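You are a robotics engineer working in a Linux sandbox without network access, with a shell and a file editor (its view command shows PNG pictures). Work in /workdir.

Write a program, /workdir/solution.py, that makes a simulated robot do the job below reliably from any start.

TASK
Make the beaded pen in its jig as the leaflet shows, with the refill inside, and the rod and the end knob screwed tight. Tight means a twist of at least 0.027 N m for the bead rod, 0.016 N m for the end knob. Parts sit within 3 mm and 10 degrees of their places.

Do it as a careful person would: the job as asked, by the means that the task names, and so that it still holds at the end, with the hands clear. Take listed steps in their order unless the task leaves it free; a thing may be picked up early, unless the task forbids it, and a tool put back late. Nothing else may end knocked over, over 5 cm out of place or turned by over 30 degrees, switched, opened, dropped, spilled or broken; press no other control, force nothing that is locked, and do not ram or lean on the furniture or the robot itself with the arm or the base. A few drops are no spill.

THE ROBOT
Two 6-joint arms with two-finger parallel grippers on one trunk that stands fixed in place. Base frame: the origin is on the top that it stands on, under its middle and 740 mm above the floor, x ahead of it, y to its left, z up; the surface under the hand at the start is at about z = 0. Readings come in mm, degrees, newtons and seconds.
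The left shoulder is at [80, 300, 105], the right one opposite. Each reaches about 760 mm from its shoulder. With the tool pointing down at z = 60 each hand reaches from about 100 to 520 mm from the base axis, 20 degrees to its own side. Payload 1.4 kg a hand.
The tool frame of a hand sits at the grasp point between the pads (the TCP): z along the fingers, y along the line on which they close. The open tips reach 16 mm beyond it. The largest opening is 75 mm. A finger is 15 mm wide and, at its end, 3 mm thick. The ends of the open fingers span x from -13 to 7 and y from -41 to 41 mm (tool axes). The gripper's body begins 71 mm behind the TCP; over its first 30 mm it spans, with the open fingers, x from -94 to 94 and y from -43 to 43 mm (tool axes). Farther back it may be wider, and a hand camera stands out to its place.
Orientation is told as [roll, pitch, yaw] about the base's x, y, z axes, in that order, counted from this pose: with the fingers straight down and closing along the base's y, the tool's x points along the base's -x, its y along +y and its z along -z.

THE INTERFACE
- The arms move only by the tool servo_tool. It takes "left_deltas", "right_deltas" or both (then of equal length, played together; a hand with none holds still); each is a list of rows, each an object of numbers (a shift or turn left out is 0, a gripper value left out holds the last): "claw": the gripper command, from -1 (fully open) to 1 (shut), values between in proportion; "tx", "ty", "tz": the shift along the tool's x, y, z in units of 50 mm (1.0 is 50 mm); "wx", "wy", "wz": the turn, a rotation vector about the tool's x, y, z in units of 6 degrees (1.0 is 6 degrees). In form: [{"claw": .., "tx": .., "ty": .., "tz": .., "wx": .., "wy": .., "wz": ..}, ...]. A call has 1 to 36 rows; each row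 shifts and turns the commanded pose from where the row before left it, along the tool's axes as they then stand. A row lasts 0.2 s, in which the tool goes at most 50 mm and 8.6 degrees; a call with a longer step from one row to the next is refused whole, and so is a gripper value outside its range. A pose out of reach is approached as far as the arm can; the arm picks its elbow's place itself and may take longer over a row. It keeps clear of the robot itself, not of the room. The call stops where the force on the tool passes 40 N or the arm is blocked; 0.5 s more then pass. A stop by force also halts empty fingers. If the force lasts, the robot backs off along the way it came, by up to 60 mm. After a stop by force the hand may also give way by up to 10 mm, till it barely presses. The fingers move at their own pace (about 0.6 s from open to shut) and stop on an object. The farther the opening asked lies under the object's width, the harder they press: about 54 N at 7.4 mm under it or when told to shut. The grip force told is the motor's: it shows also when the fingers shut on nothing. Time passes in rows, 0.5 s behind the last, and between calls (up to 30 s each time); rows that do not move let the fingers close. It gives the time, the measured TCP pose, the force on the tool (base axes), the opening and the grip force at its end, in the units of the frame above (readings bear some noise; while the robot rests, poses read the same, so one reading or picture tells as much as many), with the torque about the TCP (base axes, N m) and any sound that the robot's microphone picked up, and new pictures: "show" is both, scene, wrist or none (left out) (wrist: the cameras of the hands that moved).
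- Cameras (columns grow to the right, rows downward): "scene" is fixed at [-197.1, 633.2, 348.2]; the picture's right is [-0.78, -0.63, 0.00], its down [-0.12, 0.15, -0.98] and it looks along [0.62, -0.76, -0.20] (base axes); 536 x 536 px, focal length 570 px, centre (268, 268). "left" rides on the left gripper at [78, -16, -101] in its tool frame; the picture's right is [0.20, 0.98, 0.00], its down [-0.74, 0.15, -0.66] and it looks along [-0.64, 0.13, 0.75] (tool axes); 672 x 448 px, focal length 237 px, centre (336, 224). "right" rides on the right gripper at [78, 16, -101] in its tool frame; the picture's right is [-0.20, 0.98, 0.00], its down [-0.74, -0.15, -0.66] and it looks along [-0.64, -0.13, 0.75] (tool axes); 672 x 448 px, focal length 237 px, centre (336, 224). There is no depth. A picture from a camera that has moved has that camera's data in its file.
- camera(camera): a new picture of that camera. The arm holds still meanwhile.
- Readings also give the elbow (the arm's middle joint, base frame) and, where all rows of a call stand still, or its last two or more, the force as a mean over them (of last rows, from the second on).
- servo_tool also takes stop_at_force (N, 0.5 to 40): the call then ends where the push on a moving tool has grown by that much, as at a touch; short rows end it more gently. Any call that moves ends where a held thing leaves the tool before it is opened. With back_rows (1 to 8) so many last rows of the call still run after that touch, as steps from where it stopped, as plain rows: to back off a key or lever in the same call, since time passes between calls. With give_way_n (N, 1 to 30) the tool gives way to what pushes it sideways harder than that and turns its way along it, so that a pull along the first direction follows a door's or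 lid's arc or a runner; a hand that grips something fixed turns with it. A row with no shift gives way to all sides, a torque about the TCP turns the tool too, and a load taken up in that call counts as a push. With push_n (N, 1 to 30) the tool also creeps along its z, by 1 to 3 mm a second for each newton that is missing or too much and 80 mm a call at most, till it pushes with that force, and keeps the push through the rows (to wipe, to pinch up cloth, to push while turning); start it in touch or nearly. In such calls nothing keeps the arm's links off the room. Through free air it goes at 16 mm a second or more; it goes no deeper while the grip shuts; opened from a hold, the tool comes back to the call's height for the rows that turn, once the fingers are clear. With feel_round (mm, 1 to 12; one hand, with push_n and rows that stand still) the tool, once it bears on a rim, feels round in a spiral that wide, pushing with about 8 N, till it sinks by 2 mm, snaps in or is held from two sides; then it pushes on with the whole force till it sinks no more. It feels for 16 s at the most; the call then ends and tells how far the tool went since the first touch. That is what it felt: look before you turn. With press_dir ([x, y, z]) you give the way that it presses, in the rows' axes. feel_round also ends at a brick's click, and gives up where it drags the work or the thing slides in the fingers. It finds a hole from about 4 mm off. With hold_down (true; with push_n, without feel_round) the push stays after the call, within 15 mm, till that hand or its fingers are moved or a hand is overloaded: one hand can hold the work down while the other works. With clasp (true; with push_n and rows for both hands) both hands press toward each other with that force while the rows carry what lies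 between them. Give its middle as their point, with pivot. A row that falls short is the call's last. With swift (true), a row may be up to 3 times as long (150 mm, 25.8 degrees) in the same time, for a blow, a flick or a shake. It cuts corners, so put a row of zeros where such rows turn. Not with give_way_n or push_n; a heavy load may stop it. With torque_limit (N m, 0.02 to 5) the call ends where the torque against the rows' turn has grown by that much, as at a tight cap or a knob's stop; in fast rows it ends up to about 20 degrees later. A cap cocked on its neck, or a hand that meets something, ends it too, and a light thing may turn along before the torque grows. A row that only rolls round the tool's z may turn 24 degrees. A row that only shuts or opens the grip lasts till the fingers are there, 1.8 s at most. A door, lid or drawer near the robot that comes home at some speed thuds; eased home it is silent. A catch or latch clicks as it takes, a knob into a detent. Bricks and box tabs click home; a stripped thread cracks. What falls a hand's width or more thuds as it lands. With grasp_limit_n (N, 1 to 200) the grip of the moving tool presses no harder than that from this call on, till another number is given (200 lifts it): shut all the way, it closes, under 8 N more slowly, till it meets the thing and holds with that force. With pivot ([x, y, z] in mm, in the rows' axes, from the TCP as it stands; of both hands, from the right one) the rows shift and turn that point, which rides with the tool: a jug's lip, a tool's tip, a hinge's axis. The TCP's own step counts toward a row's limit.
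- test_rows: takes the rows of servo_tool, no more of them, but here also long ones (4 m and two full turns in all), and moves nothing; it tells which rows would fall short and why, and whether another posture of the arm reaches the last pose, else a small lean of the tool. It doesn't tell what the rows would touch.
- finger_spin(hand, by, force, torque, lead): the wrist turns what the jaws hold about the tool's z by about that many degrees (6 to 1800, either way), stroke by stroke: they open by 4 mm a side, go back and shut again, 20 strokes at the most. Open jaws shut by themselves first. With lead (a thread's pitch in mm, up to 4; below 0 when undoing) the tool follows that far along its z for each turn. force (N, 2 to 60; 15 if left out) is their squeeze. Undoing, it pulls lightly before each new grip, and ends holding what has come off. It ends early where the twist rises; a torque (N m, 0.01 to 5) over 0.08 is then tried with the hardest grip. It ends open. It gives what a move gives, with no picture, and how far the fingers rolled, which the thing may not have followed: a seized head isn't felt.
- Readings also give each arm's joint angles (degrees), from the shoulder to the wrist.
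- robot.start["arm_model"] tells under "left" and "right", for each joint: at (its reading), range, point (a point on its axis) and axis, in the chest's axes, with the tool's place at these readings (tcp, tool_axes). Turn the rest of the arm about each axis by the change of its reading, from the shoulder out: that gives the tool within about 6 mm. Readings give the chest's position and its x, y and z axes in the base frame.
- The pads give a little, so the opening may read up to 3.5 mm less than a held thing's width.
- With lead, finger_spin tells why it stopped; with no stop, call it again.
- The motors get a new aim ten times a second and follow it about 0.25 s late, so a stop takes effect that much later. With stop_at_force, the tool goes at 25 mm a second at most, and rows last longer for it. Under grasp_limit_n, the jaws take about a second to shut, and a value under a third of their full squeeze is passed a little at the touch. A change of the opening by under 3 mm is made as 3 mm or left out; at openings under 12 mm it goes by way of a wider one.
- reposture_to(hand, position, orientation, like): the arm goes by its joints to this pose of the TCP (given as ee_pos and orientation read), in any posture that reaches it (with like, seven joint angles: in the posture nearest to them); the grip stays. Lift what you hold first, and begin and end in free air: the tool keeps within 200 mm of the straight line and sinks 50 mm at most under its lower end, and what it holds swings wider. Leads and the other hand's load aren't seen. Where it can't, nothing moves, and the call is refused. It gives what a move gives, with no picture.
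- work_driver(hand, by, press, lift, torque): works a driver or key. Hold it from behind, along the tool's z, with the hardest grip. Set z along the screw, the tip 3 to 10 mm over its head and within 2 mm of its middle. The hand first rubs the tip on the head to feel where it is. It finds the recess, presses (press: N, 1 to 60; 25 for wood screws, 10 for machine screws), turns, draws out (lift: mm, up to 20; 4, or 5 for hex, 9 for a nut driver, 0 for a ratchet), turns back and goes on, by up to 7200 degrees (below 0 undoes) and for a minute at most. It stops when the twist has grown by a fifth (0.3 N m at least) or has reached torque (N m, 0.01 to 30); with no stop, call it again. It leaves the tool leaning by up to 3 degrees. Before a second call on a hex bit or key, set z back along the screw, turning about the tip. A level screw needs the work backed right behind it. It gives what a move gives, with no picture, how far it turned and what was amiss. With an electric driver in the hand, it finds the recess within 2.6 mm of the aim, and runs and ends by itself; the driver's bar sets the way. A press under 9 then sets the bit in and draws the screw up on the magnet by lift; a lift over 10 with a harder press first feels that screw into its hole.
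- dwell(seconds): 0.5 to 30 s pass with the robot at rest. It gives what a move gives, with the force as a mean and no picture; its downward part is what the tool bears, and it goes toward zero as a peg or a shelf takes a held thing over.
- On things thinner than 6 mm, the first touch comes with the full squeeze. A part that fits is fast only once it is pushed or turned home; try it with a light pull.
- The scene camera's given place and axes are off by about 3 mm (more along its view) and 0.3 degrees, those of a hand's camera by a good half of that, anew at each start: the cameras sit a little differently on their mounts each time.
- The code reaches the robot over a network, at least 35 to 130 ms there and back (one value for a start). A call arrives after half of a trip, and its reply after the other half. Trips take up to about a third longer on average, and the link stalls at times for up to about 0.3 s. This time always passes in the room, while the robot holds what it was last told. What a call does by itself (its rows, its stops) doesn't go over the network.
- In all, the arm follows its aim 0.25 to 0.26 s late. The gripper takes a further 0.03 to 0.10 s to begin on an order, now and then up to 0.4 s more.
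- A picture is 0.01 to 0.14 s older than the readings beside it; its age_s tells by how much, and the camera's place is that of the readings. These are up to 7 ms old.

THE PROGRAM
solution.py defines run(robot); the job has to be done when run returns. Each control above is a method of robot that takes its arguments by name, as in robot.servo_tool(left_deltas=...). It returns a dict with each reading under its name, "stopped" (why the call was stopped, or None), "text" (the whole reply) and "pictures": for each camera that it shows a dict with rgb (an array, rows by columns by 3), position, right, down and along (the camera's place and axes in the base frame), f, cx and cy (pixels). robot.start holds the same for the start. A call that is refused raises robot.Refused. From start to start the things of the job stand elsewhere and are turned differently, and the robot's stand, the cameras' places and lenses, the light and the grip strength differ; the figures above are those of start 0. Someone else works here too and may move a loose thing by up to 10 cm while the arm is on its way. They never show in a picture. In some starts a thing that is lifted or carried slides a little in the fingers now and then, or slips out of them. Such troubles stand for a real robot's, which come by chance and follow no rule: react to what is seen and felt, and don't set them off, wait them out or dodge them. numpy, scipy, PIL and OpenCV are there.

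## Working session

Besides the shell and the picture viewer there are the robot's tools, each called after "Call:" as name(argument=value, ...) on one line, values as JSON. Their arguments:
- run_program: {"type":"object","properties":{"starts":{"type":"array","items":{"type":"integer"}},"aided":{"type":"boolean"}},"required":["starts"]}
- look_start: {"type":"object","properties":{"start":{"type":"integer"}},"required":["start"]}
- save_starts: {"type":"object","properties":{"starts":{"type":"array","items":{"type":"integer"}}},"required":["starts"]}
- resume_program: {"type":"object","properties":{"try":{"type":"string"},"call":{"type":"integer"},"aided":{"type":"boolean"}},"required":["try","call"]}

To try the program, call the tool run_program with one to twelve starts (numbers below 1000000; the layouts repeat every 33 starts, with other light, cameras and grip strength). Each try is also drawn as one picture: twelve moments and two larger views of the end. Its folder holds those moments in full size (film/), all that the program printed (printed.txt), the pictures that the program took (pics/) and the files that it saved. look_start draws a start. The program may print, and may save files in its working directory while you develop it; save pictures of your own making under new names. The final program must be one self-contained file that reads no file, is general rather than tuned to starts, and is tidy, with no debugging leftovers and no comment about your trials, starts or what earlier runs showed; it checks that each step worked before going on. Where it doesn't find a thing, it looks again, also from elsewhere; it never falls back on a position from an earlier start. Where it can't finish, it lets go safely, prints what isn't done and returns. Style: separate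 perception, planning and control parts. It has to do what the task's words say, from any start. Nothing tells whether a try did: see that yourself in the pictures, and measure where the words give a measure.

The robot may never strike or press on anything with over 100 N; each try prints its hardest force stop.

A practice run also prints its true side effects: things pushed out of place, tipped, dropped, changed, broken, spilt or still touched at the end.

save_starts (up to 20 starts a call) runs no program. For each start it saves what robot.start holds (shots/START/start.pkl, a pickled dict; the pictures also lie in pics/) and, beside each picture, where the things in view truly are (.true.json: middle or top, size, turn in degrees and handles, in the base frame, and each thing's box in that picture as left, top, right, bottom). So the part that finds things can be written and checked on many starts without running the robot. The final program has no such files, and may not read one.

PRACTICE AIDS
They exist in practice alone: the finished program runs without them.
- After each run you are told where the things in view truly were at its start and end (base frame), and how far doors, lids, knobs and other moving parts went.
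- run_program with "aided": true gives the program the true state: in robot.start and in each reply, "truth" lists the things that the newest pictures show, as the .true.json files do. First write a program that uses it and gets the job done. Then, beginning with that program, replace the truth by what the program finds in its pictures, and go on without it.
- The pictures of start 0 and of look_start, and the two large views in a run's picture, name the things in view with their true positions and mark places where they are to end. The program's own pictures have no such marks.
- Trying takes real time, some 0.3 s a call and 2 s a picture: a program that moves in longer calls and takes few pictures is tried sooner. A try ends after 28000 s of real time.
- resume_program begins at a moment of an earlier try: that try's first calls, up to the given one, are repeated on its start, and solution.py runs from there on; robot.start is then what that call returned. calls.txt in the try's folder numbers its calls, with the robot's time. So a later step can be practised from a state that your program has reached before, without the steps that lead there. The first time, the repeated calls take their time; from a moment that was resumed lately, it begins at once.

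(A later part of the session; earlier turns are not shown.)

View /workdir/tmp/a.png

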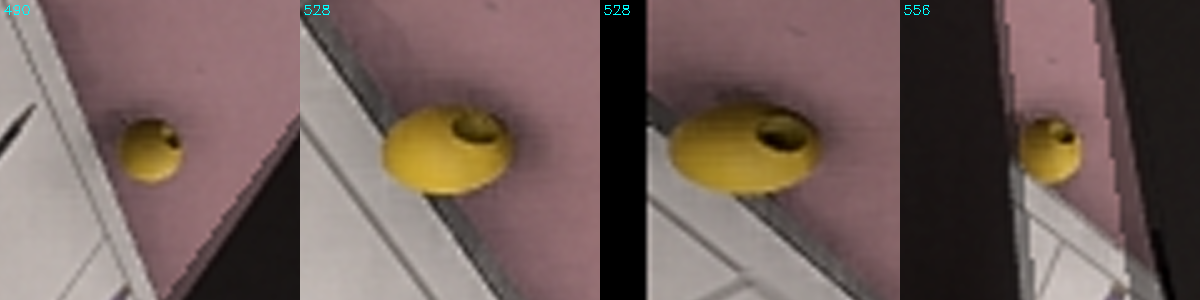

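```bash
cd /workdir && wc -l src/*.py && cat tmp/modes.txt && cat tmp/sol_full.py
```

```text
   149 src/10_base.py
   299 src/20_models.py
   359 src/30_view.py
   322 src/40_parts.py
   163 src/50_planning.py
   383 src/55_grasps.py
   192 src/60_arm.py
   454 src/70_job.py
  2321 total
{7:'drop quick',10:'drop quick',14:'drop quick',18:'drop quick',21:'shove quick',27:'odd quick'}
import sys; sys.path.insert(0,'/workdir')
from lab import *
import builtins, traceback
START=int(os.getcwd().split('start')[-1].split('_')[0])
LOG=open('log.txt','w',buffering=1); say=builtins.print
def quiet(*a,**k):
    say(*a,file=LOG)
    if str(a[0]).startswith(('Stopped','Not done','The pen')): say(*a)
builtins.print=quiet
def spot(s,shape,views,low,high):
    pickle.dump((s.screened(views),shape,low,high,s.robot.truth,s.robot.O),open('spot_%d.pkl'%s.robot.n,'wb'))
wrap_method(Bench,'spot',None,spot)
if 1: wrap_method(Job,'screw',lambda s,r,st:s.robot.O is not None and tr(s.robot,'knob','rod','barrel'))
wrap_method(Job,'relay',None,lambda s,*a:save(s))
wrap_method(Job,'shove',None,lambda s,p,arm,a,b:print('[%d] SHOVE'%s.robot.n,desc(p),arm.side,(b-a)[:3,3],'lean %.0f'%lean_of(a)))
wrap_method(Job,'clear_away',None,lambda s,*a:save(s))
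MODE=eval(open('/workdir/tmp/modes.txt').read()).get(START,'')
rnd=np.random.default_rng(START); DONE=set()
if 'quick' in MODE:
    _screw=Job.screw
    def screw(s,st):
        if st.shape is KNOB: return
        arm,arc=plan_strokes(s.scene,s.arms,st); s.rest(arm.other); s.turn_on(arm,st,arc,1400)
    Job.screw=screw
if 'drop' in MODE:
    LIMIT[0]=1300
    _line_up=Job.line_up
    def line_up(s,arm,step):
        k=len(s.done)
        if k in DONE or k<2 and 'sticks' not in MODE: return _line_up(s,arm,step)
        DONE.add(k); hold=plan_hold(s.scene,arm,arm.load,pen_seat(step)); s.rest(arm.other)
        goal=arm.solve(presenting(arm.load,s.on_pen(step.top+12-step.shape.foot),hold.azimuth))[0][0]
        path=np.vstack(free_path(Room(s.scene,arm,arm.opening,arm.load),arm.chain,arm.joints,goal))
        arm.move(arm.rows_along(path[:int(len(path)*rnd.uniform(0,.9))+1],130)); print('DROP at',arm.load.moved(arm.tool).place)
        arm.fingers(step.shape.width+6); raise Trouble('FORCED')
    Job.line_up=line_up
if 'shove' in MODE:
    LIMIT[0]=1300
    _pick=Job.pick
    def pick(s,g,p):
        k=len(s.done)
        if k>=2 and k not in DONE:
            DONE.add(k); plan=plan_shove(s.scene,s.arms,p) if p.place[2]<19 else None
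            if plan: s.shove(p,*plan); raise Trouble('FORCED')
        return _pick(s,g,p)
    Job.pick=pick
if 'odd' in MODE:
    def rolled(arm,part):
        t,h=odd_grasps(arm,part); keep=(np.abs(t[:,2,1])>.25) if part.shape.is_ball else lean_of(t)>42
        return t[keep],h[keep]
    pen.plan_pick.__defaults__=((rolled,plain_grasps,odd_grasps),)
def run(robot):
    t=time.time(); pen.run(Tap(robot)); print('real %.0f s'%(time.time()-t))
```

```bash
cd /workdir && cat src/10_base.py src/20_models.py src/30_view.py
```

```text
"""Assembles the beaded pen in its jig: refill, bead rod, seven beads and the end knob.

Lengths are in mm and angles in degrees. The world frame is that of the work station:
its origin lies on the table under the middle of the jig and its axes run along the boards.

Perception  registers each picture to the boards' screws, which calibrates the arms, and
            measures parts by their outlines.
Planning    chooses grasps, viewpoints and paths that keep clear of everything known.
Control     moves the hands and carries out and checks the steps of the leaflet.
"""
import copy
from dataclasses import dataclass, field, replace
from itertools import chain

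import cv2
import numpy as np
from scipy.ndimage import maximum_filter1d
from scipy.spatial import ConvexHull
from scipy.spatial.transform import Rotation

# ======================================================================================
# Geometry
# ======================================================================================

UP = np.array([0.0, 0.0, 1.0])
FINGERS_DOWN = np.diag([-1.0, 1.0, -1.0])


class Trouble(Exception):
    """A step did not go as it should, and may be tried again."""


class Failure(Exception):
    """The job cannot go on."""


def unit(v):
    v = np.asarray(v, float)
    return v / np.linalg.norm(v, axis=-1, keepdims=True)


def turn(vector):
    """Rotation matrices from rotation vectors."""
    return Rotation.from_rotvec(np.array(vector, float), degrees=True).as_matrix()


def turn_vector(matrix):
    return Rotation.from_matrix(matrix).as_rotvec(degrees=True)


def angle_between(a, b):
    return np.degrees(np.arccos(np.clip(unit(a) @ unit(b), -1, 1)))


def wrap(angle):
    return (angle + 180) % 360 - 180


def heading(azimuth):
    return np.array([np.cos(np.radians(azimuth)), np.sin(np.radians(azimuth)), 0.0])


def azimuth_of(v):
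    return np.degrees(np.arctan2(v[..., 1], v[..., 0]))


def frame(rotation=np.eye(3), position=(0, 0, 0)):
    rotation, position = np.asarray(rotation), np.asarray(position)
    pose = np.zeros(np.broadcast_shapes(rotation.shape[:-2], position.shape[:-1]) + (4, 4))
    pose[..., :3, :3], pose[..., :3, 3], pose[..., 3, 3] = rotation, position, 1
    return pose


def to_world(pose, points):
    return np.asarray(points, float) @ pose[:3, :3].T + pose[:3, 3]


def to_local(pose, points):
    return (np.asarray(points, float) - pose[:3, 3]) @ pose[:3, :3]


def shifted(pose, shift):
    return frame(pose[..., :3, :3], pose[..., :3, 3] + shift)


def nearest_rotation(matrix):
    u, _, v = np.linalg.svd(matrix)
    return u @ v


def axes_along(axis):
    """A rotation whose third column is the given direction."""
    z = unit(axis)
    x = unit(np.cross([0, 1, 0] if abs(z[1]) < 0.9 else [1, 0, 0], z))
    return np.column_stack([x, np.cross(z, x), z])


def swing(start, goal):
    """The smallest rotations that take directions to others."""
    normal = np.cross(start, goal)
    sine = np.linalg.norm(normal, axis=-1, keepdims=True) + 1e-12
    return turn(normal / sine * np.degrees(np.arctan2(sine, (start * goal).sum(-1, keepdims=True))))


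def turned_about(pose, point, vectors):
    """Poses that result from turning a pose about a point."""
    rotations = turn(vectors)
    return frame(rotations, point - rotations @ point) @ pose


def tool_pose(point, azimuth, lean, spot=(0, 0, 0)):
    """The pose that puts a spot of the tool at a point, with the fingers leaning towards an azimuth."""
    rotation = turn([0, 0, azimuth]) @ turn([0, -lean, 0]) @ FINGERS_DOWN
    return frame(rotation, np.asarray(point, float) - rotation @ np.asarray(spot, float))


def pose_error(goal, pose):
    """Shift and turn from pose to goal, in world axes."""
    spin = goal[..., :3, :3] @ np.swapaxes(pose[..., :3, :3], -1, -2)
    return np.concatenate([goal[..., :3, 3] - pose[..., :3, 3], turn_vector(spin)], -1)


def between(start, goal, spot=(0, 0, 0), step=4.0):
    """Poses that carry a spot of the tool along a straight line from start to goal."""
    a, b = to_world(start, spot), to_world(goal, spot)
    spin = pose_error(goal, start)[3:]
    count = int(max(np.linalg.norm(b - a) / step, np.linalg.norm(spin) / (step / 2))) + 1
    share = np.arange(1, count + 1)[:, None] / count
    rotations = turn(share * spin) @ start[:3, :3]
    return frame(rotations, a + share * (b - a) - rotations @ np.asarray(spot, float))


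def body_of_revolution(profile, sides=40):
    """Surface points of a part, from pairs of radius and height."""
    angles = np.linspace(0, 2 * np.pi, sides, endpoint=False)
    return np.array([[r * np.cos(a), r * np.sin(a), z] for r, z in profile for a in angles])


def grid_of(*runs):
    return np.stack(np.meshgrid(*runs, indexing="ij"), -1).reshape(-1, len(runs)).astype(float)


def box_corners(low, high):
    return np.array([[x, y, z] for x in (low[0], high[0]) for y in (low[1], high[1]) for z in (low[2], high[2])], float)


ALL_ROUND = unit([v for v in grid_of(*[[-1, 0, 1]] * 3) if v.any()])


# ======================================================================================
# What the station, the parts and the hands are like
# ======================================================================================

BOARD_TOP = 8.0
BOARDS = [(0, 200, 40, 75), (0, 0, 40, 40), (0, -210, 72, 72)]  # middle and half sizes
SCREWS = np.array([[x + i * (a - 7), y + k * (b - 7), BOARD_TOP + 0.3]
                   for x, y, a, b in BOARDS for i in (-1, 1) for k in (-1, 1)])
PEGS = np.array([[x, y - 210] for x in (-45, 0, 45) for y in (-45, 0, 45)] + [[0, 245]], float)
PEG_RADIUS, PEG_TOP, PIN_TOP = 4.0, 17.0, 25.0
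SLEEVE, SLEEVE_TOP = np.array([0.0, 155.0]), 30.0
ROD_STAND = np.array([0.0, 200.0])
SOCKET_TOP, BARREL_TOP = 44.0, 79.0
FAR = 40.0  # gaps wider than this are not told apart


def column_of_balls(radius, low, high, x=0.0, y=0.0):
    return np.array([[x, y, z, radius] for z in np.linspace(low, high, int((high - low) / max(radius, 3)) + 2)])


def ring_of_balls(reach, z, radius, x=0.0, y=0.0):
    return np.array([np.r_[reach * heading(azimuth) + [x, y, z], radius] for azimuth in range(0, 360, 45)])


def board_rim(offset, height, count):
    run = np.linspace(-1, 1, count)
    return np.array([[x + i * (a + offset), y + k * (b + offset), height] for x, y, a, b in BOARDS
                     for t in run for s in (-1, 1) for i, k in ((t, s), (s, t))])


FIXTURES = np.vstack(
    [balls for x, y in PEGS for balls in (column_of_balls(PEG_RADIUS, 10, PEG_TOP - PEG_RADIUS, x, y),
                                          ring_of_balls(PEG_RADIUS - 1, PEG_TOP - 1, 1, x, y),
                                          column_of_balls(1.3, PEG_TOP + 2, PIN_TOP - 1.3, x, y))]
    + [np.pad(board_rim(-2, BOARD_TOP - 2, 20), ((0, 0), (0, 1)), constant_values=2),
       column_of_balls(9, 10, SLEEVE_TOP - 6, *SLEEVE), column_of_balls(17, 10, SOCKET_TOP - 10),
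       column_of_balls(7, SOCKET_TOP, BARREL_TOP - 9)])


PEG_BODIES = [body_of_revolution(profile, 8) + np.r_[peg, 0] for peg in PEGS
              for profile in ([(PEG_RADIUS, BOARD_TOP), (PEG_RADIUS, PEG_TOP)], [(1, PEG_TOP), (1, PIN_TOP)])]


@dataclass(eq=False)
class Piece:
    """A convex piece about the z axis, from pairs of radius and height.

    Its outline shows as far as it slopes towards the axis by no more than `ends`: 1 for all of it.
    """
    colour: str
    profile: list
    ends: float = 1.0

    def __post_init__(self):
        self.points = body_of_revolution(self.profile, 32)

    def raised(self, rise, ends=1.0):
        return Piece(self.colour, [(r, z + rise) for r, z in self.profile], min(ends, self.ends))


@dataclass(eq=False)
class Shape:
    """A round part: the pieces of its outline, balls that cover it, where it is held, and at what tilts it rests."""
    name: str
    pieces: list
    balls: np.ndarray = None
    grips: tuple = (0.0,)
    width: float = 3.0
    tilts: tuple = (0, 90)
    is_ball: bool = False
    either_way_up: bool = False

    def __post_init__(self):
        self.colour, self.grip = self.pieces[0].colour, self.grips[0]
        self.askew = 0.41 if self.is_ball else 0.0  # the sine of the angle by which a grip may be off square
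        self.points = np.vstack([piece.points for piece in self.pieces])
        self.foot, self.height = self.points[:, 2].min(), np.ptp(self.points[:, 2])


@dataclass(eq=False)
class Part:
    """A shape at a place: in the world, or in the tool frame while a hand holds it."""
    shape: Shape
    place: np.ndarray
    axis: np.ndarray = field(default_factory=UP.copy)
    examined: bool = False
    views: list = field(default_factory=list)

    @property
    def pose(self):
        return frame(axes_along(self.axis), self.place)

    def at(self, height):
        return self.place + height * self.axis

    def moved(self, pose):
        return Part(self.shape, to_world(pose, self.place), pose[:3, :3] @ self.axis)

    def balls(self):
        return np.column_stack([to_world(self.pose, self.shape.balls[:, :3]), self.shape.balls[:, 3]])

    def bodies(self):
        return [to_world(self.pose, piece.points) for piece in self.shape.pieces]


@dataclass
class Scene:
    """All that is known to stand about: the pen so far, the loose parts, the leaflet and the robot's base."""
    pen: Part
    parts: list = field(default_factory=list)
    leaflet: object = None
    base: np.ndarray = None

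    def things(self):
        return self.parts + [self.pen]


def bead_shape(name, colour, radius, height):
    half_axis = height / 2 / np.sqrt(1 - (MOUTH / radius) ** 2)
    angles = np.linspace(-1, 1, 13) * np.arccos(MOUTH / radius)
    profile = list(zip(radius * np.cos(angles), half_axis * np.sin(angles)))
    return Shape(name + " bead", [Piece(colour, profile)], np.array([[0, 0, 0, radius]]),
                 width=2 * radius, tilts=(0, 18, 60, 90), is_ball=True, either_way_up=True)


def shaft(low, high):
    return Piece(None, [(ROD_RADIUS, low), (ROD_RADIUS, high)], ends=0.15)


MOUTH, ROD_RADIUS, ROD_LENGTH, CAP_HEIGHT, REFILL_LENGTH = 3.1, 1.5, 100.0, 16.5, 62.0
TEAL, PURPLE = bead_shape("teal", "teal", 8.0, 14.0), bead_shape("purple", "purple", 8.0, 14.0)
YELLOW, PINK = bead_shape("yellow", "gold", 8.0, 14.0), bead_shape("pink", "pink", 10.4, 20.0)
OTHER = bead_shape("other", "grey", 8.0, 14.0)
SPACER = Shape("spacer bead", [Piece("gold", [(6.0, -2.5), (6.0, 2.5)])], ring_of_balls(3.6, 0, 2.5),
               width=12, tilts=(0, 18, 40, 90), either_way_up=True)
KNOB = Shape("end knob", [Piece("gold", [(6.0, -6.5), (6.0, 2.5), (5.2, 4.9), (3.3, 6.5)])],
             np.vstack([ring_of_balls(3, -3.5, 3), [0, 0, 0.5, 6]]), grips=(2.0,), width=12)
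CAP = Piece("gold", [(7.0, 0.0), (7.0, 15.0), (6.0, CAP_HEIGHT)])
ROD = Shape("bead rod", [CAP, shaft(22, ROD_LENGTH - 2)],
            np.vstack([column_of_balls(7, 7, 10), column_of_balls(1.6, 18, ROD_LENGTH - 1.5)]),
            grips=(45, 30, 65, 85))
PLUG = Piece("blue", [(1.5, 49.5), (1.5, REFILL_LENGTH)])
PLUG_END = Piece("blue", [(1.5, REFILL_LENGTH - 5.5), (1.5, REFILL_LENGTH)])
REFILL = Shape("refill", [PLUG, Piece(None, [(0.4, 0.0), (1.5, 4.0), (1.5, 49.0)], ends=0.15)],
               column_of_balls(1.6, 1.6, REFILL_LENGTH - 1.5), grips=(56, 44, 32, 20), tilts=(90,))
NECK = Piece("gold", [(3.5, 74.8), (3.5, BARREL_TOP - 0.4), (3.1, BARREL_TOP)])
BARREL_PIVOT = np.array([0.0, 0.0, 26.0])  # the barrel sits loosely in its jig and rocks about this point
REFILL_SEAT, ROD_SEAT = 23.0, 74.0
ROD_TOP = ROD_SEAT + ROD_LENGTH
LEAFLET = np.array([[x, y, z] for y in (-210, 210) for x, z in ((0, 0), (0, 6), (135, 265), (193, 0))], float)


@dataclass
class Thread:
    """How far a part sinks as it is screwed on, the turn that takes, and the squeezes to run and tighten it."""
    travel: float
    turn: float
    running: float
    tightening: float


@dataclass
class Step:
    """A step of the leaflet: a part goes on over the top of the pen, and its origin ends at some height."""
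    shape: Shape
    top: float
    height: float
    thread: Thread = None

    @property
    def loose_height(self):
        return self.height + (self.thread.travel if self.thread else 0.0)


def leaflet_steps():
    steps = [Step(REFILL, BARREL_TOP, REFILL_SEAT),
             Step(ROD, REFILL_SEAT + REFILL_LENGTH, ROD_SEAT, Thread(2.2, 1300, 10, 40))]
    level = ROD_SEAT + CAP_HEIGHT
    for bead in (TEAL, SPACER, PINK, SPACER, YELLOW, SPACER, PURPLE):
        steps.append(Step(bead, ROD_TOP, level - bead.foot))
        level += bead.height
    return steps + [Step(KNOB, ROD_TOP, level + 1 - KNOB.foot, Thread(3.0, 2300, 5, 14))]


def pen_with(steps):
    """The pen as one part, after some steps."""
    pieces = [NECK] + [PLUG.raised(REFILL_SEAT, 0.15)] * len(steps)
    if len(steps) > 1:
        pieces = [step.shape.pieces[0].raised(step.height, 0.6) for step in steps[1:]]
        level = pieces[-1].points[:, 2].max()
        pieces += [shaft(level + 1, ROD_TOP - 1)] * (steps[-1].shape is not KNOB)
    balls = np.vstack([[0, 0, 75, 4]] + [step.shape.balls + [0, 0, step.height, 0] for step in steps])
    shape = Shape("pen", [piece.raised(-BARREL_PIVOT[2]) for piece in pieces], balls - np.r_[BARREL_PIVOT, 0])
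    return Part(shape, BARREL_PIVOT)


FINGER_APEX = np.array([6.4, 1.5, 15.3])
FINGER_PIECES = [  # corners of one finger, with y counted outwards from its pad
    np.array([[7, 0, 16], [7, 3, 16], [-6, 0, 16], [-6, 3, 16],
              [7, 1.3, -12], [7, 7, -12], [-31, 1.3, -12], [-31, 7, -12]], float),
    np.array([[7, 1.3, -12], [7, 7, -12], [-31, 1.3, -12], [-31, 7, -12], [7, 3, -50], [7, 24, -50],
              [-68, 3, -46], [-68, 24, -46], [7, 3, -66], [7, 24, -66], [-68, 3, -66], [-68, 24, -66]], float),
    box_corners([-100, 3, -80], [-60, 24, -48])]
HAND_PIECES = [
    box_corners([-98, -47, -98], [8, 47, -66]),
    box_corners([-76, -32, -190], [-12, 32, -95]),
    box_corners([-15, -22, -125], [80, 22, -103]),
    box_corners([68, -36, -132], [106, 36, -92])]


def hand_pieces(opening):
    """The convex pieces of a hand in its tool frame, fingers first."""
    return [(piece + [0, opening / 2, 0]) * [1, side, 1] for piece in FINGER_PIECES for side in (-1, 1)] + HAND_PIECES


def hand_balls(opening):
    """Balls that cover a hand in its tool frame."""
    half = np.array([[0, opening / 2, 8, 11], [-10, opening / 2 + 3, -10, 20], [-28, opening / 2 + 10, -40, 38],
                     [-20, 20, -80, 42], [-72, 20, -76, 44]], float)
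    middle = [[-44, 0, -130, 42], [-44, 0, -170, 42], [30, 0, -114, 30], [88, 0, -112, 42]]
    return np.vstack([half, half * [1, -1, 1, 1], middle])


ARM_FOOT = np.vstack([column_of_balls(45, 10, 100), [[x, y, 0, 20] for x in (-20, 20) for y in range(-84, 85, 24)]])
TRUNK = np.array([[0, 0, 30, 65.0]])


def surface_under(points):
    """Height of the table or board at some places."""
    boards = np.array(BOARDS)
    return BOARD_TOP * (np.abs(np.asarray(points)[..., None, :2] - boards[:, :2]) < boards[:, 2:]).all(-1).any(-1)
< truncated lines 381-519 >
...    return inside & (self.hidden[index[..., 1], index[..., 0]] == 0)

    def sees(self, points, border=2):
        return self.open_at(self.project(points), border) & (self.depth(points) > 20)

    def hide(self, corners, margin=2):
        """Marks the picture of a convex body as hidden."""
        self.screens.append(corners)
        if self.depth(corners).min() > 5:
            hull = cv2.convexHull(np.round(np.clip(self.project(corners), -5000, 5000)).astype(np.int32))
            cv2.fillConvexPoly(self.hidden, hull, 1)
            cv2.polylines(self.hidden, [hull], True, 1, 2 * margin - 1)


COLOURS = {  # redness and yellowness, counted from those of the table
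    "table": [(0, 0)], "wood": [(-0.06, 0.36)], "grey": [(-0.24, 0.03)], "teal": [(-1.0, 0.03)],
    "gold": [(-0.06, 1.07), (0.0, 0.8), (0.25, 1.05), (0.35, 0.75)], "purple": [(0.12, -0.6)],
    "pink": [(0.3, -0.23)], "blue": [(-0.6, -0.6)]}
COLOUR_NAMES = np.array([name for name, shades in COLOURS.items() for _ in shades])
COLOUR_SHADES = np.array([shade for shades in COLOURS.values() for shade in shades], np.float32)


def chroma(rgb):
    """Redness and yellowness, as logarithms that do not depend on brightness."""
    return -np.diff(np.log(np.maximum(rgb, 0) + 8), axis=-1)


def table_tint(picture):
    """The chroma of the table, which fills most of the first picture above the fingers."""
    shades = chroma(cv2.GaussianBlur(picture["rgb"].astype(np.float32), (0, 0), 1.0))[:170].reshape(-1, 2)
    return np.median(shades[(shades[:, 0] > 0.15) & (shades[:, 1] < 0.2)], 0)


def colour_distances(view, rgb):
    return np.linalg.norm((chroma(rgb) - view.tint)[..., None, :] - COLOUR_SHADES, axis=-1)


def colour_names(view, rgb):
    return COLOUR_NAMES[colour_distances(view, rgb).argmin(-1)]


def wood_map(view):
    """From 1 on the boards to -1 on the table, and 0 behind the hand."""
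    redness, yellowness = np.moveaxis(chroma(cv2.GaussianBlur(view.rgb, (0, 0), 1.0)) - view.tint, -1, 0)
    wood = np.clip((yellowness - 0.15) / 0.1, -1, 1)
    table = (np.abs(yellowness) < 0.15) & (np.abs(redness) < 0.15)
    return (np.where((wood > 0) | table, wood, -0.3) * (view.hidden == 0)).astype(np.float32)


ON_BOARDS = np.vstack([board_rim(-5, BOARD_TOP, 8), board_rim(-18, BOARD_TOP, 4)])
BESIDE_BOARDS = np.vstack([board_rim(7, 2, 8), board_rim(20, 0, 4)])


def board_match(view, wood, poses):
    """For some poses of a view's camera, how much the boards would look as they do in its map of wood."""
    points = np.vstack([ON_BOARDS, BESIDE_BOARDS])
    local = (points - poses[:, None, :3, 3]) @ poses[:, :3, :3]
    pixels = view.middle + view.focal * local[..., :2] / np.maximum(local[..., 2:], 1e-3)
    value = view.sample(pixels, wood, cv2.INTER_NEAREST) * view.open_at(pixels)
    on, beside = value[:, :len(ON_BOARDS)], value[:, len(ON_BOARDS):]
    return np.minimum(on, 2 * on).sum(1) + np.minimum(-0.3 * beside, -2 * beside).sum(1)


def find_station(views):
    """The rough pose of the station in the frame in which the views' poses are given."""
    trials = grid_of(np.arange(180, 461, 20), np.arange(-280, 281, 20), np.arange(-18, 19, 6))
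    stations = frame(turn(trials[:, 2:] * UP), trials * [1, 1, 0])
    scores = sum(board_match(view, wood_map(view), np.linalg.inv(stations) @ view.pose) for view in views)
    return stations[np.argmax(scores - 2 * np.abs(trials[:, 2]))]


def peak_offset(before, at, after):
    """Where a parabola through three neighbouring samples has its top."""
    return np.clip((before - after) / np.minimum(2 * (before - 2 * at + after), -1e-9), -0.5, 0.5)


def find_screws(view, reach):
    """Indices and pixels of the screws found within reach of where the view expects them."""
    step = 0.5
    ring = np.hypot(*np.meshgrid(*[np.arange(-6, 6.1, step)] * 2))
    disc = (ring < 6.1).astype(np.float32)
    pattern = np.clip((ring - 3.5) / 1.5 + 0.5, 0, 1).astype(np.float32)
    pattern = (pattern - (pattern * disc).sum() / disc.sum()) * disc
    pattern /= np.linalg.norm(pattern)
    run = np.arange(-reach - 6, reach + 6.1, step)
    patch = np.stack([*np.meshgrid(run, run), np.zeros((len(run), len(run)))], -1)
    found, pixels = [], []
    for index, screw in enumerate(SCREWS):
        sight = view.eye - screw
        if sight[2] < 0.25 * np.linalg.norm(sight) or not view.sees(screw + box_corners([-4, -4, 0], [4, 4, 0])).all():
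            continue
        colours = view.sample(view.project(screw + patch))
        tint = colours[..., :2].mean(-1) - colours[..., 2]
        mean = cv2.matchTemplate(tint, disc, cv2.TM_CCORR) / disc.sum()
        spread = cv2.matchTemplate(tint * tint, disc, cv2.TM_CCORR) - disc.sum() * mean ** 2
        match = cv2.matchTemplate(tint, pattern, cv2.TM_CCORR) / np.sqrt(np.maximum(spread, 1) + 9 * disc.sum())
        match[mean < 0.45 * np.percentile(tint, 90)] = 0
        row, column = np.unravel_index(match.argmax(), match.shape)
        if match[row, column] > 0.7 and 0 < min(row, column) and max(row, column) < len(match) - 1:
            spot = np.array([column + peak_offset(*match[row, column - 1:column + 2]),
                             row + peak_offset(*match[row - 1:row + 2, column])]) * step - reach
            found.append(index)
            pixels.append(view.project(screw + np.r_[spot, 0]))
    return np.array(found, int), np.array(pixels).reshape(-1, 2)


def find_fingertip(view, across):
    """The end of a finger on the plane of its front face; the view's pose is in the tool frame."""
    step = 0.2
    y, z = np.meshgrid(np.arange(across - 7, across + 7, step), np.arange(24, 0, -step))
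    grey = view.sample(view.project(np.stack([np.full_like(y, 7.0), y, z], -1)))[..., 0]
    behind, finger = np.median(grey[:20]), np.percentile(grey[-30:], 15)
    if grey[:20].std() > 0.1 * behind or finger > 0.7 * behind:
        return None
    _, labels, stats, _ = cv2.connectedComponentsWithStats((grey < (behind + finger) / 2).astype(np.uint8))
    mask = labels == 1 + stats[1:, cv2.CC_STAT_AREA].argmax()
    width = mask.sum(1) * step
    row = int(np.argmax(width >= 1.2))
    if not 10 < row < len(width) - 16 or not 2.0 < width[row + 15] < 7.0:
        return None
    end = z[row, 0] + step * (width[row] - 1.2) / (width[row] - width[row - 1])
    return np.array([7.0, y[row + 2:row + 8][mask[row + 2:row + 8]].mean(), end])


def camera_on_tool(picture, tool, opening):
    """The camera's pose in the tool frame as told, and as the two fingertips show it (or None)."""
    axes = nearest_rotation(np.column_stack([picture["right"], picture["down"], picture["along"]]))
    told = np.linalg.inv(tool) @ frame(axes, picture["position"])
    view = View(picture, told)
    tips = [find_fingertip(view, side * (opening / 2 + 0.5)) for side in (-1, 1)]
    if tips[0] is None or tips[1] is None:
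        return told, None
    scale = (opening + 2 * FINGER_APEX[1]) / (tips[1][1] - tips[0][1])
    eye = FINGER_APEX * [1, 0, 1] - scale * (np.mean(tips, 0) - view.eye)
    return told, frame(told[:3, :3], eye) if np.linalg.norm(eye - view.eye) < 8 else None


class Calibration:
    """A Kalman filter for where a hand truly is, given the angles of its motors.

    Its state holds the shift and turn of the arm's foot, an offset and a gain for each joint,
    a shift and turn of the tool, and a passing error for each joint that fades as the arm moves.
    """
    PRIOR = np.r_[0, 0, -5, 0, -1.1, 0, np.zeros(24)]
    SPREAD = np.r_[20, 20, 5, 0.5, 0.5, 3, 1.5, 1.5, 1.5, 1.5, 2, 3, 0.3, 0.4, 0.4, 0.6, 0.6, 0.3,
                   2, 1, 2.5, 0.3, 0.3, 0.3, [0.07] * 6]
    USUAL_JOINTS = np.array([35, 10, 85, 65, 90, 0])
    BACKLASH = np.array([0.12, 0, 0, 0, 0.04, 0.04])

    def __init__(self, kinematics):
        self.chain = kinematics
        self.placement = np.eye(4)
        self.mount = None
        self.joints, self.slack = kinematics.zero.copy(), np.zeros(6)
        self.reset()

    def reset(self):
        self.state, self.covariance = self.PRIOR.copy(), np.diag(self.SPREAD ** 2)
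        self.seen_at = None

    def follow(self, joints):
        self.slack = np.clip(self.slack - (joints - self.joints), -self.BACKLASH, self.BACKLASH)
        self.joints = joints

    def foot(self, state):
        pivot = self.chain.points[0] * [1, 1, 0]
        rotation = turn(state[..., 3:6])
        return self.placement @ frame(rotation, state[..., :3] + pivot - rotation @ pivot)

    def link_angles(self, joints, state, slack):
        gain = state[..., 12:18] * np.radians(joints - self.USUAL_JOINTS)
        return joints + state[..., 6:12] + gain + state[..., 24:30] + slack

    def tools(self, joints, state=None, slack=None):
        """True tool poses for rows of motor angles, or for rows of states."""
        state = self.state if state is None else state
        angles = self.link_angles(joints, state, self.slack if slack is None else slack)
        return self.foot(state) @ self.chain.forward(angles)[0] @ frame(turn(state[..., 21:24]), state[..., 18:21])

    def skeleton(self, joints):
        """The true places of the joints for rows of motor angles."""
        return to_world(self.foot(self.state), self.chain.forward(self.link_angles(joints, self.state, self.slack))[1])

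    def motors(self, goals, guess):
        """Motor angles that bring the tool to true poses, and which poses can be reached."""
        tip = frame(turn(self.state[21:24]), self.state[18:21])
        angles, reached = self.chain.inverse(np.linalg.inv(self.foot(self.state)) @ goals @ np.linalg.inv(tip), guess)
        joints = angles.copy()
        for _ in range(3):
            joints += angles - self.link_angles(joints, self.state, self.slack)
        return joints, reached

    def age(self, joints):
        if self.seen_at is not None:
            travel = np.abs(joints - self.seen_at).max()
            keep = np.r_[np.ones(24), np.full(6, np.exp(-travel / 25))]
            fresh = self.SPREAD ** 2 * (1 - keep ** 2)
            fresh[24:] += np.array([0.04, 0.015, 0.015, 0.015, 0.02, 0.02]) ** 2 * min(travel / 0.5, 1)
            self.state = self.state * keep
            self.covariance = self.covariance * np.outer(keep, keep) + np.diag(fresh)
        self.seen_at = joints

    def linearise(self, view, points, state):
        """Where a view should show some points, and how that changes with the state."""
        states = state + np.vstack([np.zeros(30), 0.01 * np.eye(30)])
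        cameras = self.tools(view.joints, states, view.slack) @ self.mount
        local = (points - cameras[:, None, :3, 3]) @ cameras[:, :3, :3]
        pixels = (view.middle + view.focal * local[..., :2] / local[..., 2:]).reshape(31, -1)
        return pixels[0], (pixels[1:] - pixels[0]).T / 0.01

    def absorb(self, view, reach, about=None):
        """The state and covariance after a search for screws in a view, and how many of them fit."""
        found, pixels = find_screws(view, reach)
        good = np.ones(len(found), bool)
        while good.any():
            state = self.state if about is None else about
            for _ in range(3 if about is None else 1):
                expected, slope = self.linearise(view, SCREWS[found[good]], state)
                surprise = pixels[good].ravel() - expected - slope @ (self.state - state)
                weight = np.linalg.inv(slope @ self.covariance @ slope.T + 0.2 ** 2 * np.eye(len(surprise)))
                gain = self.covariance @ slope.T @ weight
                state = self.state + gain @ surprise
            misfit = (np.abs(weight @ surprise) / np.sqrt(np.diag(weight))).reshape(-1, 2).max(1)
            if misfit.max() < 4:
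                covariance = self.covariance - gain @ slope @ self.covariance
                return state, (covariance + covariance.T) / 2, int(good.sum())
            good[np.flatnonzero(good)[misfit.argmax()]] = False
        return self.state, self.covariance, 0

    def place(self, view, state):
        view.tool = self.tools(view.joints, state, view.slack)[0]
        view.pose = view.tool @ self.mount

    def register(self, view):
        """Learns from the screws in a picture just taken, and sets the picture's pose."""
        self.age(view.joints)
        self.place(view, self.state)
        slope = self.linearise(view, to_world(view.pose, [[-120, -80, 220], [120, -80, 220]]), self.state)[1]
        doubt = np.sqrt(np.diag(slope @ self.covariance @ slope.T).max())
        for reach in (9, 6, 3) if doubt > 1.5 else (4,):
            state, covariance, count = self.absorb(view, reach)
            self.place(view, state)
        if count >= (5 if doubt > 8 else 3 if doubt > 3 else 1):
            self.state, self.covariance, view.screws = state, covariance, count
        self.place(view, self.state)

    def align(self, views):
        """A state under which the boards lie roughly right in all the views, by ever narrower random trials."""
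        self.placement = np.eye(4)
        for view in views:
            self.place(view, self.PRIOR)
        self.placement = np.linalg.inv(find_station(views))
        random, maps = np.random.default_rng(0), [wood_map(view) for view in views]
        mean, spread = np.zeros(24), 1.5 * np.eye(24)
        for _ in range(24):
            trials = random.multivariate_normal(mean, spread, 600)
            states = self.PRIOR + self.SPREAD * np.pad(trials, ((0, 0), (0, 6)))
            scores = sum(board_match(view, wood, self.tools(view.joints, states, view.slack) @ self.mount)
                         for view, wood in zip(views, maps)) - (trials ** 2).sum(1)
            best = np.argsort(-scores)[:80]
            steps, mean = trials[best] - mean, trials[best].mean(0)
            spread = 0.4 * spread + 0.6 * steps.T @ steps / len(best)
        return states[best].mean(0)

    def begin(self, views):
        """Learns from scratch from a round of views, and sets their poses."""
        about = self.align(views)
        for reach in (9, 6):
            self.reset()
            for view in views:
                self.age(view.joints)
                self.place(view, about)
                self.state, self.covariance, _ = self.absorb(view, reach, about)
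            about = np.r_[self.state[:24], np.zeros(6)]
        for view in views:
            self.age(view.joints)
            self.place(view, about)
            state, _, view.screws = self.absorb(view, 4)
            self.place(view, state)


def find_base(calibrations):
    """The pose of the robot's base frame, from where the two hands stood at first, as read and in truth."""
    read = np.array([calibration.chain.tool[:3, 3] for calibration in calibrations])
    true = np.array([calibration.tools(calibration.chain.zero)[0, :3, 3] for calibration in calibrations])
    rotation = turn(wrap(azimuth_of(true[0] - true[1]) - azimuth_of(read[0] - read[1])) * UP)
    return frame(rotation, (true.mean(0) - rotation @ read.mean(0)) * [1, 1, 0])
```

```bash
cd /workdir && sed -n 228,299p src/20_models.py; sed -n 1,72p src/30_view.py
```

```text
def surface_under(points):
    """Height of the table or board at some places."""
    boards = np.array(BOARDS)
    return BOARD_TOP * (np.abs(np.asarray(points)[..., None, :2] - boards[:, :2]) < boards[:, 2:]).all(-1).any(-1)


class Chain:
    """The kinematics of one arm as its motors tell them, in the base frame."""
    JOINTS = [0, 1, 3, 4, 5, 6]

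    def __init__(self, reading, side):
        model = reading["arm_model"][side]
        chest = np.round(reading["chest position"])
        self.zero = np.array(model["at"])[self.JOINTS]
        self.low, self.high = np.array(model["range"])[self.JOINTS].T
        self.points = np.array(model["point"])[self.JOINTS] + chest
        self.axes = unit(np.array(model["axis"])[self.JOINTS])
        self.tool = frame(nearest_rotation(np.array(model["tool_axes"]).T), np.array(model["tcp"]) + chest)
        self.skews = np.cross(np.eye(3)[None], self.axes[:, None])

    def forward(self, joints):
        """Tool poses, joint points and joint axes for rows of joint angles."""
        angles = np.radians(np.atleast_2d(joints) - self.zero)[..., None, None]
        rotations = np.eye(3) + np.sin(angles) * self.skews + (1 - np.cos(angles)) * (self.skews @ self.skews)
        links = frame(rotations, self.points - np.einsum("njab,jb->nja", rotations, self.points))
        for k in range(1, 6):
            links[:, k] = links[:, k - 1] @ links[:, k]
        points = np.einsum("njab,jb->nja", links[..., :3, :3], self.points) + links[..., :3, 3]
        return links[:, 5] @ self.tool, points, np.einsum("njab,jb->nja", links[..., :3, :3], self.axes)

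    def pose(self, joints):
        return self.forward(joints)[0][0]

    def jacobian(self, joints):
        poses, points, axes = self.forward(joints)
        shifts = np.radians(np.cross(axes, poses[:, None, :3, 3] - points))
        return poses, np.swapaxes(np.concatenate([shifts, axes], -1), 1, 2)

    def inverse(self, goals, joints):
        """Joint angles for a row of poses, and which of them were reached."""
        joints = np.broadcast_to(joints, (len(goals), 6)).astype(float)
        weight = np.array([1, 1, 1, 4, 4, 4.0])
        for _ in range(30):
            poses, jacobian = self.jacobian(joints)
            error, jacobian = pose_error(goals, poses) * weight, jacobian * weight[:, None]
            if np.abs(error).max() < 1e-3:
                break
            transposed = np.swapaxes(jacobian, 1, 2)
            step = np.linalg.solve(transposed @ jacobian + 0.01 * np.eye(6), transposed @ error[..., None])[..., 0]
            step *= 30 / np.maximum(30, np.abs(step).max(1, keepdims=True))
            joints = np.clip(joints + step, self.low - 10, self.high + 10)
        return joints, np.abs(error).max(1) < 0.02

    def spare(self, joints):
        """How far the joint nearest to its end is from it."""
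        return np.minimum(joints - self.low, self.high - joints).min(-1)

    def read(self, reading, side):
        """Joint angles that agree best with both the joint and the pose readings."""
        joints = np.array(reading[side + "_joint angles"])[self.JOINTS]
        poses, jacobian = self.jacobian(joints)
        weight = np.array([0.4, 0.4, 0.4, 0.7, 0.7, 0.7])
        rows = np.vstack([jacobian[0] * weight[:, None], np.eye(6)])
        error = np.r_[pose_error(read_pose(reading, side), poses[0]) * weight, np.zeros(6)]
        return joints + np.linalg.lstsq(rows, error, rcond=None)[0]


def read_pose(reading, side):
    rotation = Rotation.from_euler("xyz", reading[side + "_orientation"], degrees=True).as_matrix()
    return frame(rotation @ FINGERS_DOWN, reading[side + "_ee_pos"])


# ======================================================================================
# Perception: pictures and the calibration of the arms
# ======================================================================================

class View:
    """One picture with the pose of its camera in the world."""

    def __init__(self, picture, pose, tint=(0, 0)):
        self.rgb = picture["rgb"].astype(np.float32)
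        self.tint = tint
        self.focal = picture["f"]
        self.middle = np.array([picture["cx"] - 0.5, picture["cy"] - 0.5])
        self.pose = pose
        self.hidden, self.screens = np.zeros(self.rgb.shape[:2], np.uint8), []
        self.joints = self.slack = self.tool = None
        self.screws = 0

    @property
    def eye(self):
        return self.pose[:3, 3]

    def behind(self, screens):
        """The same view with other convex bodies hiding parts of it."""
        view = copy.copy(self)
        view.hidden, view.screens = np.zeros_like(self.hidden), []
        for corners in screens:
            view.hide(corners)
        return view

    def up_to(self, place, bodies):
        """The same view with those bodies as further screens that stand between the camera and a place."""
        sight = unit((place - self.eye)[:2])
        return self.behind(self.screens + [body for body in bodies if -70 < (body.mean(0) - place)[:2] @ sight < -4])

    def short_of(self, points):
        """The same view without the screens that lie wholly beyond some points."""
        sight = unit(points.mean(0) - self.eye)
        return self.behind([corners for corners in self.screens if (corners @ sight).min() < (points @ sight).max()])

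    def between_fingers(self, tool):
        """The same view without the screens that lie beyond the middle plane of a hand."""
        side = np.sign(to_local(tool, self.eye)[1])
        return self.behind([corners for corners in self.screens if (side * to_local(tool, corners)[:, 1]).max() > 0])

    def project(self, points):
        local = to_local(self.pose, points)
        return self.middle + self.focal * local[..., :2] / np.maximum(local[..., 2:], 1e-3)

    def depth(self, points):
        return to_local(self.pose, points)[..., 2]

    def ray(self, pixels):
        flat = (np.asarray(pixels, float) - self.middle) / self.focal
        return unit(np.concatenate([flat, np.ones_like(flat[..., :1])], -1) @ self.pose[:3, :3].T)

    def on_level(self, pixel, height):
        ray = self.ray(pixel)
        return self.eye + ray * (height - self.eye[2]) / min(ray[2], -1e-3)

    def sample(self, pixels, image=None, method=cv2.INTER_CUBIC):
        pixels = np.clip(pixels, -10, 2000).astype(np.float32)
        grid = pixels.reshape(-1, pixels.shape[-2], 2)
        values = cv2.remap(self.rgb if image is None else image, grid, None, method, borderMode=cv2.BORDER_REPLICATE)
        return values.reshape(pixels.shape[:-1] + values.shape[2:])

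    def open_at(self, pixels, border=2):
        """Which pixels lie in the picture and are not behind a hand."""
        height, width = self.hidden.shape
        inside = ((pixels >= border) & (pixels <= np.array([width, height]) - 1 - border)).all(-1)
        index = np.clip(np.round(pixels), 0, [width - 1, height - 1]).astype(int)
        return inside & (self.hidden[index[..., 1], index[..., 0]] == 0)
```

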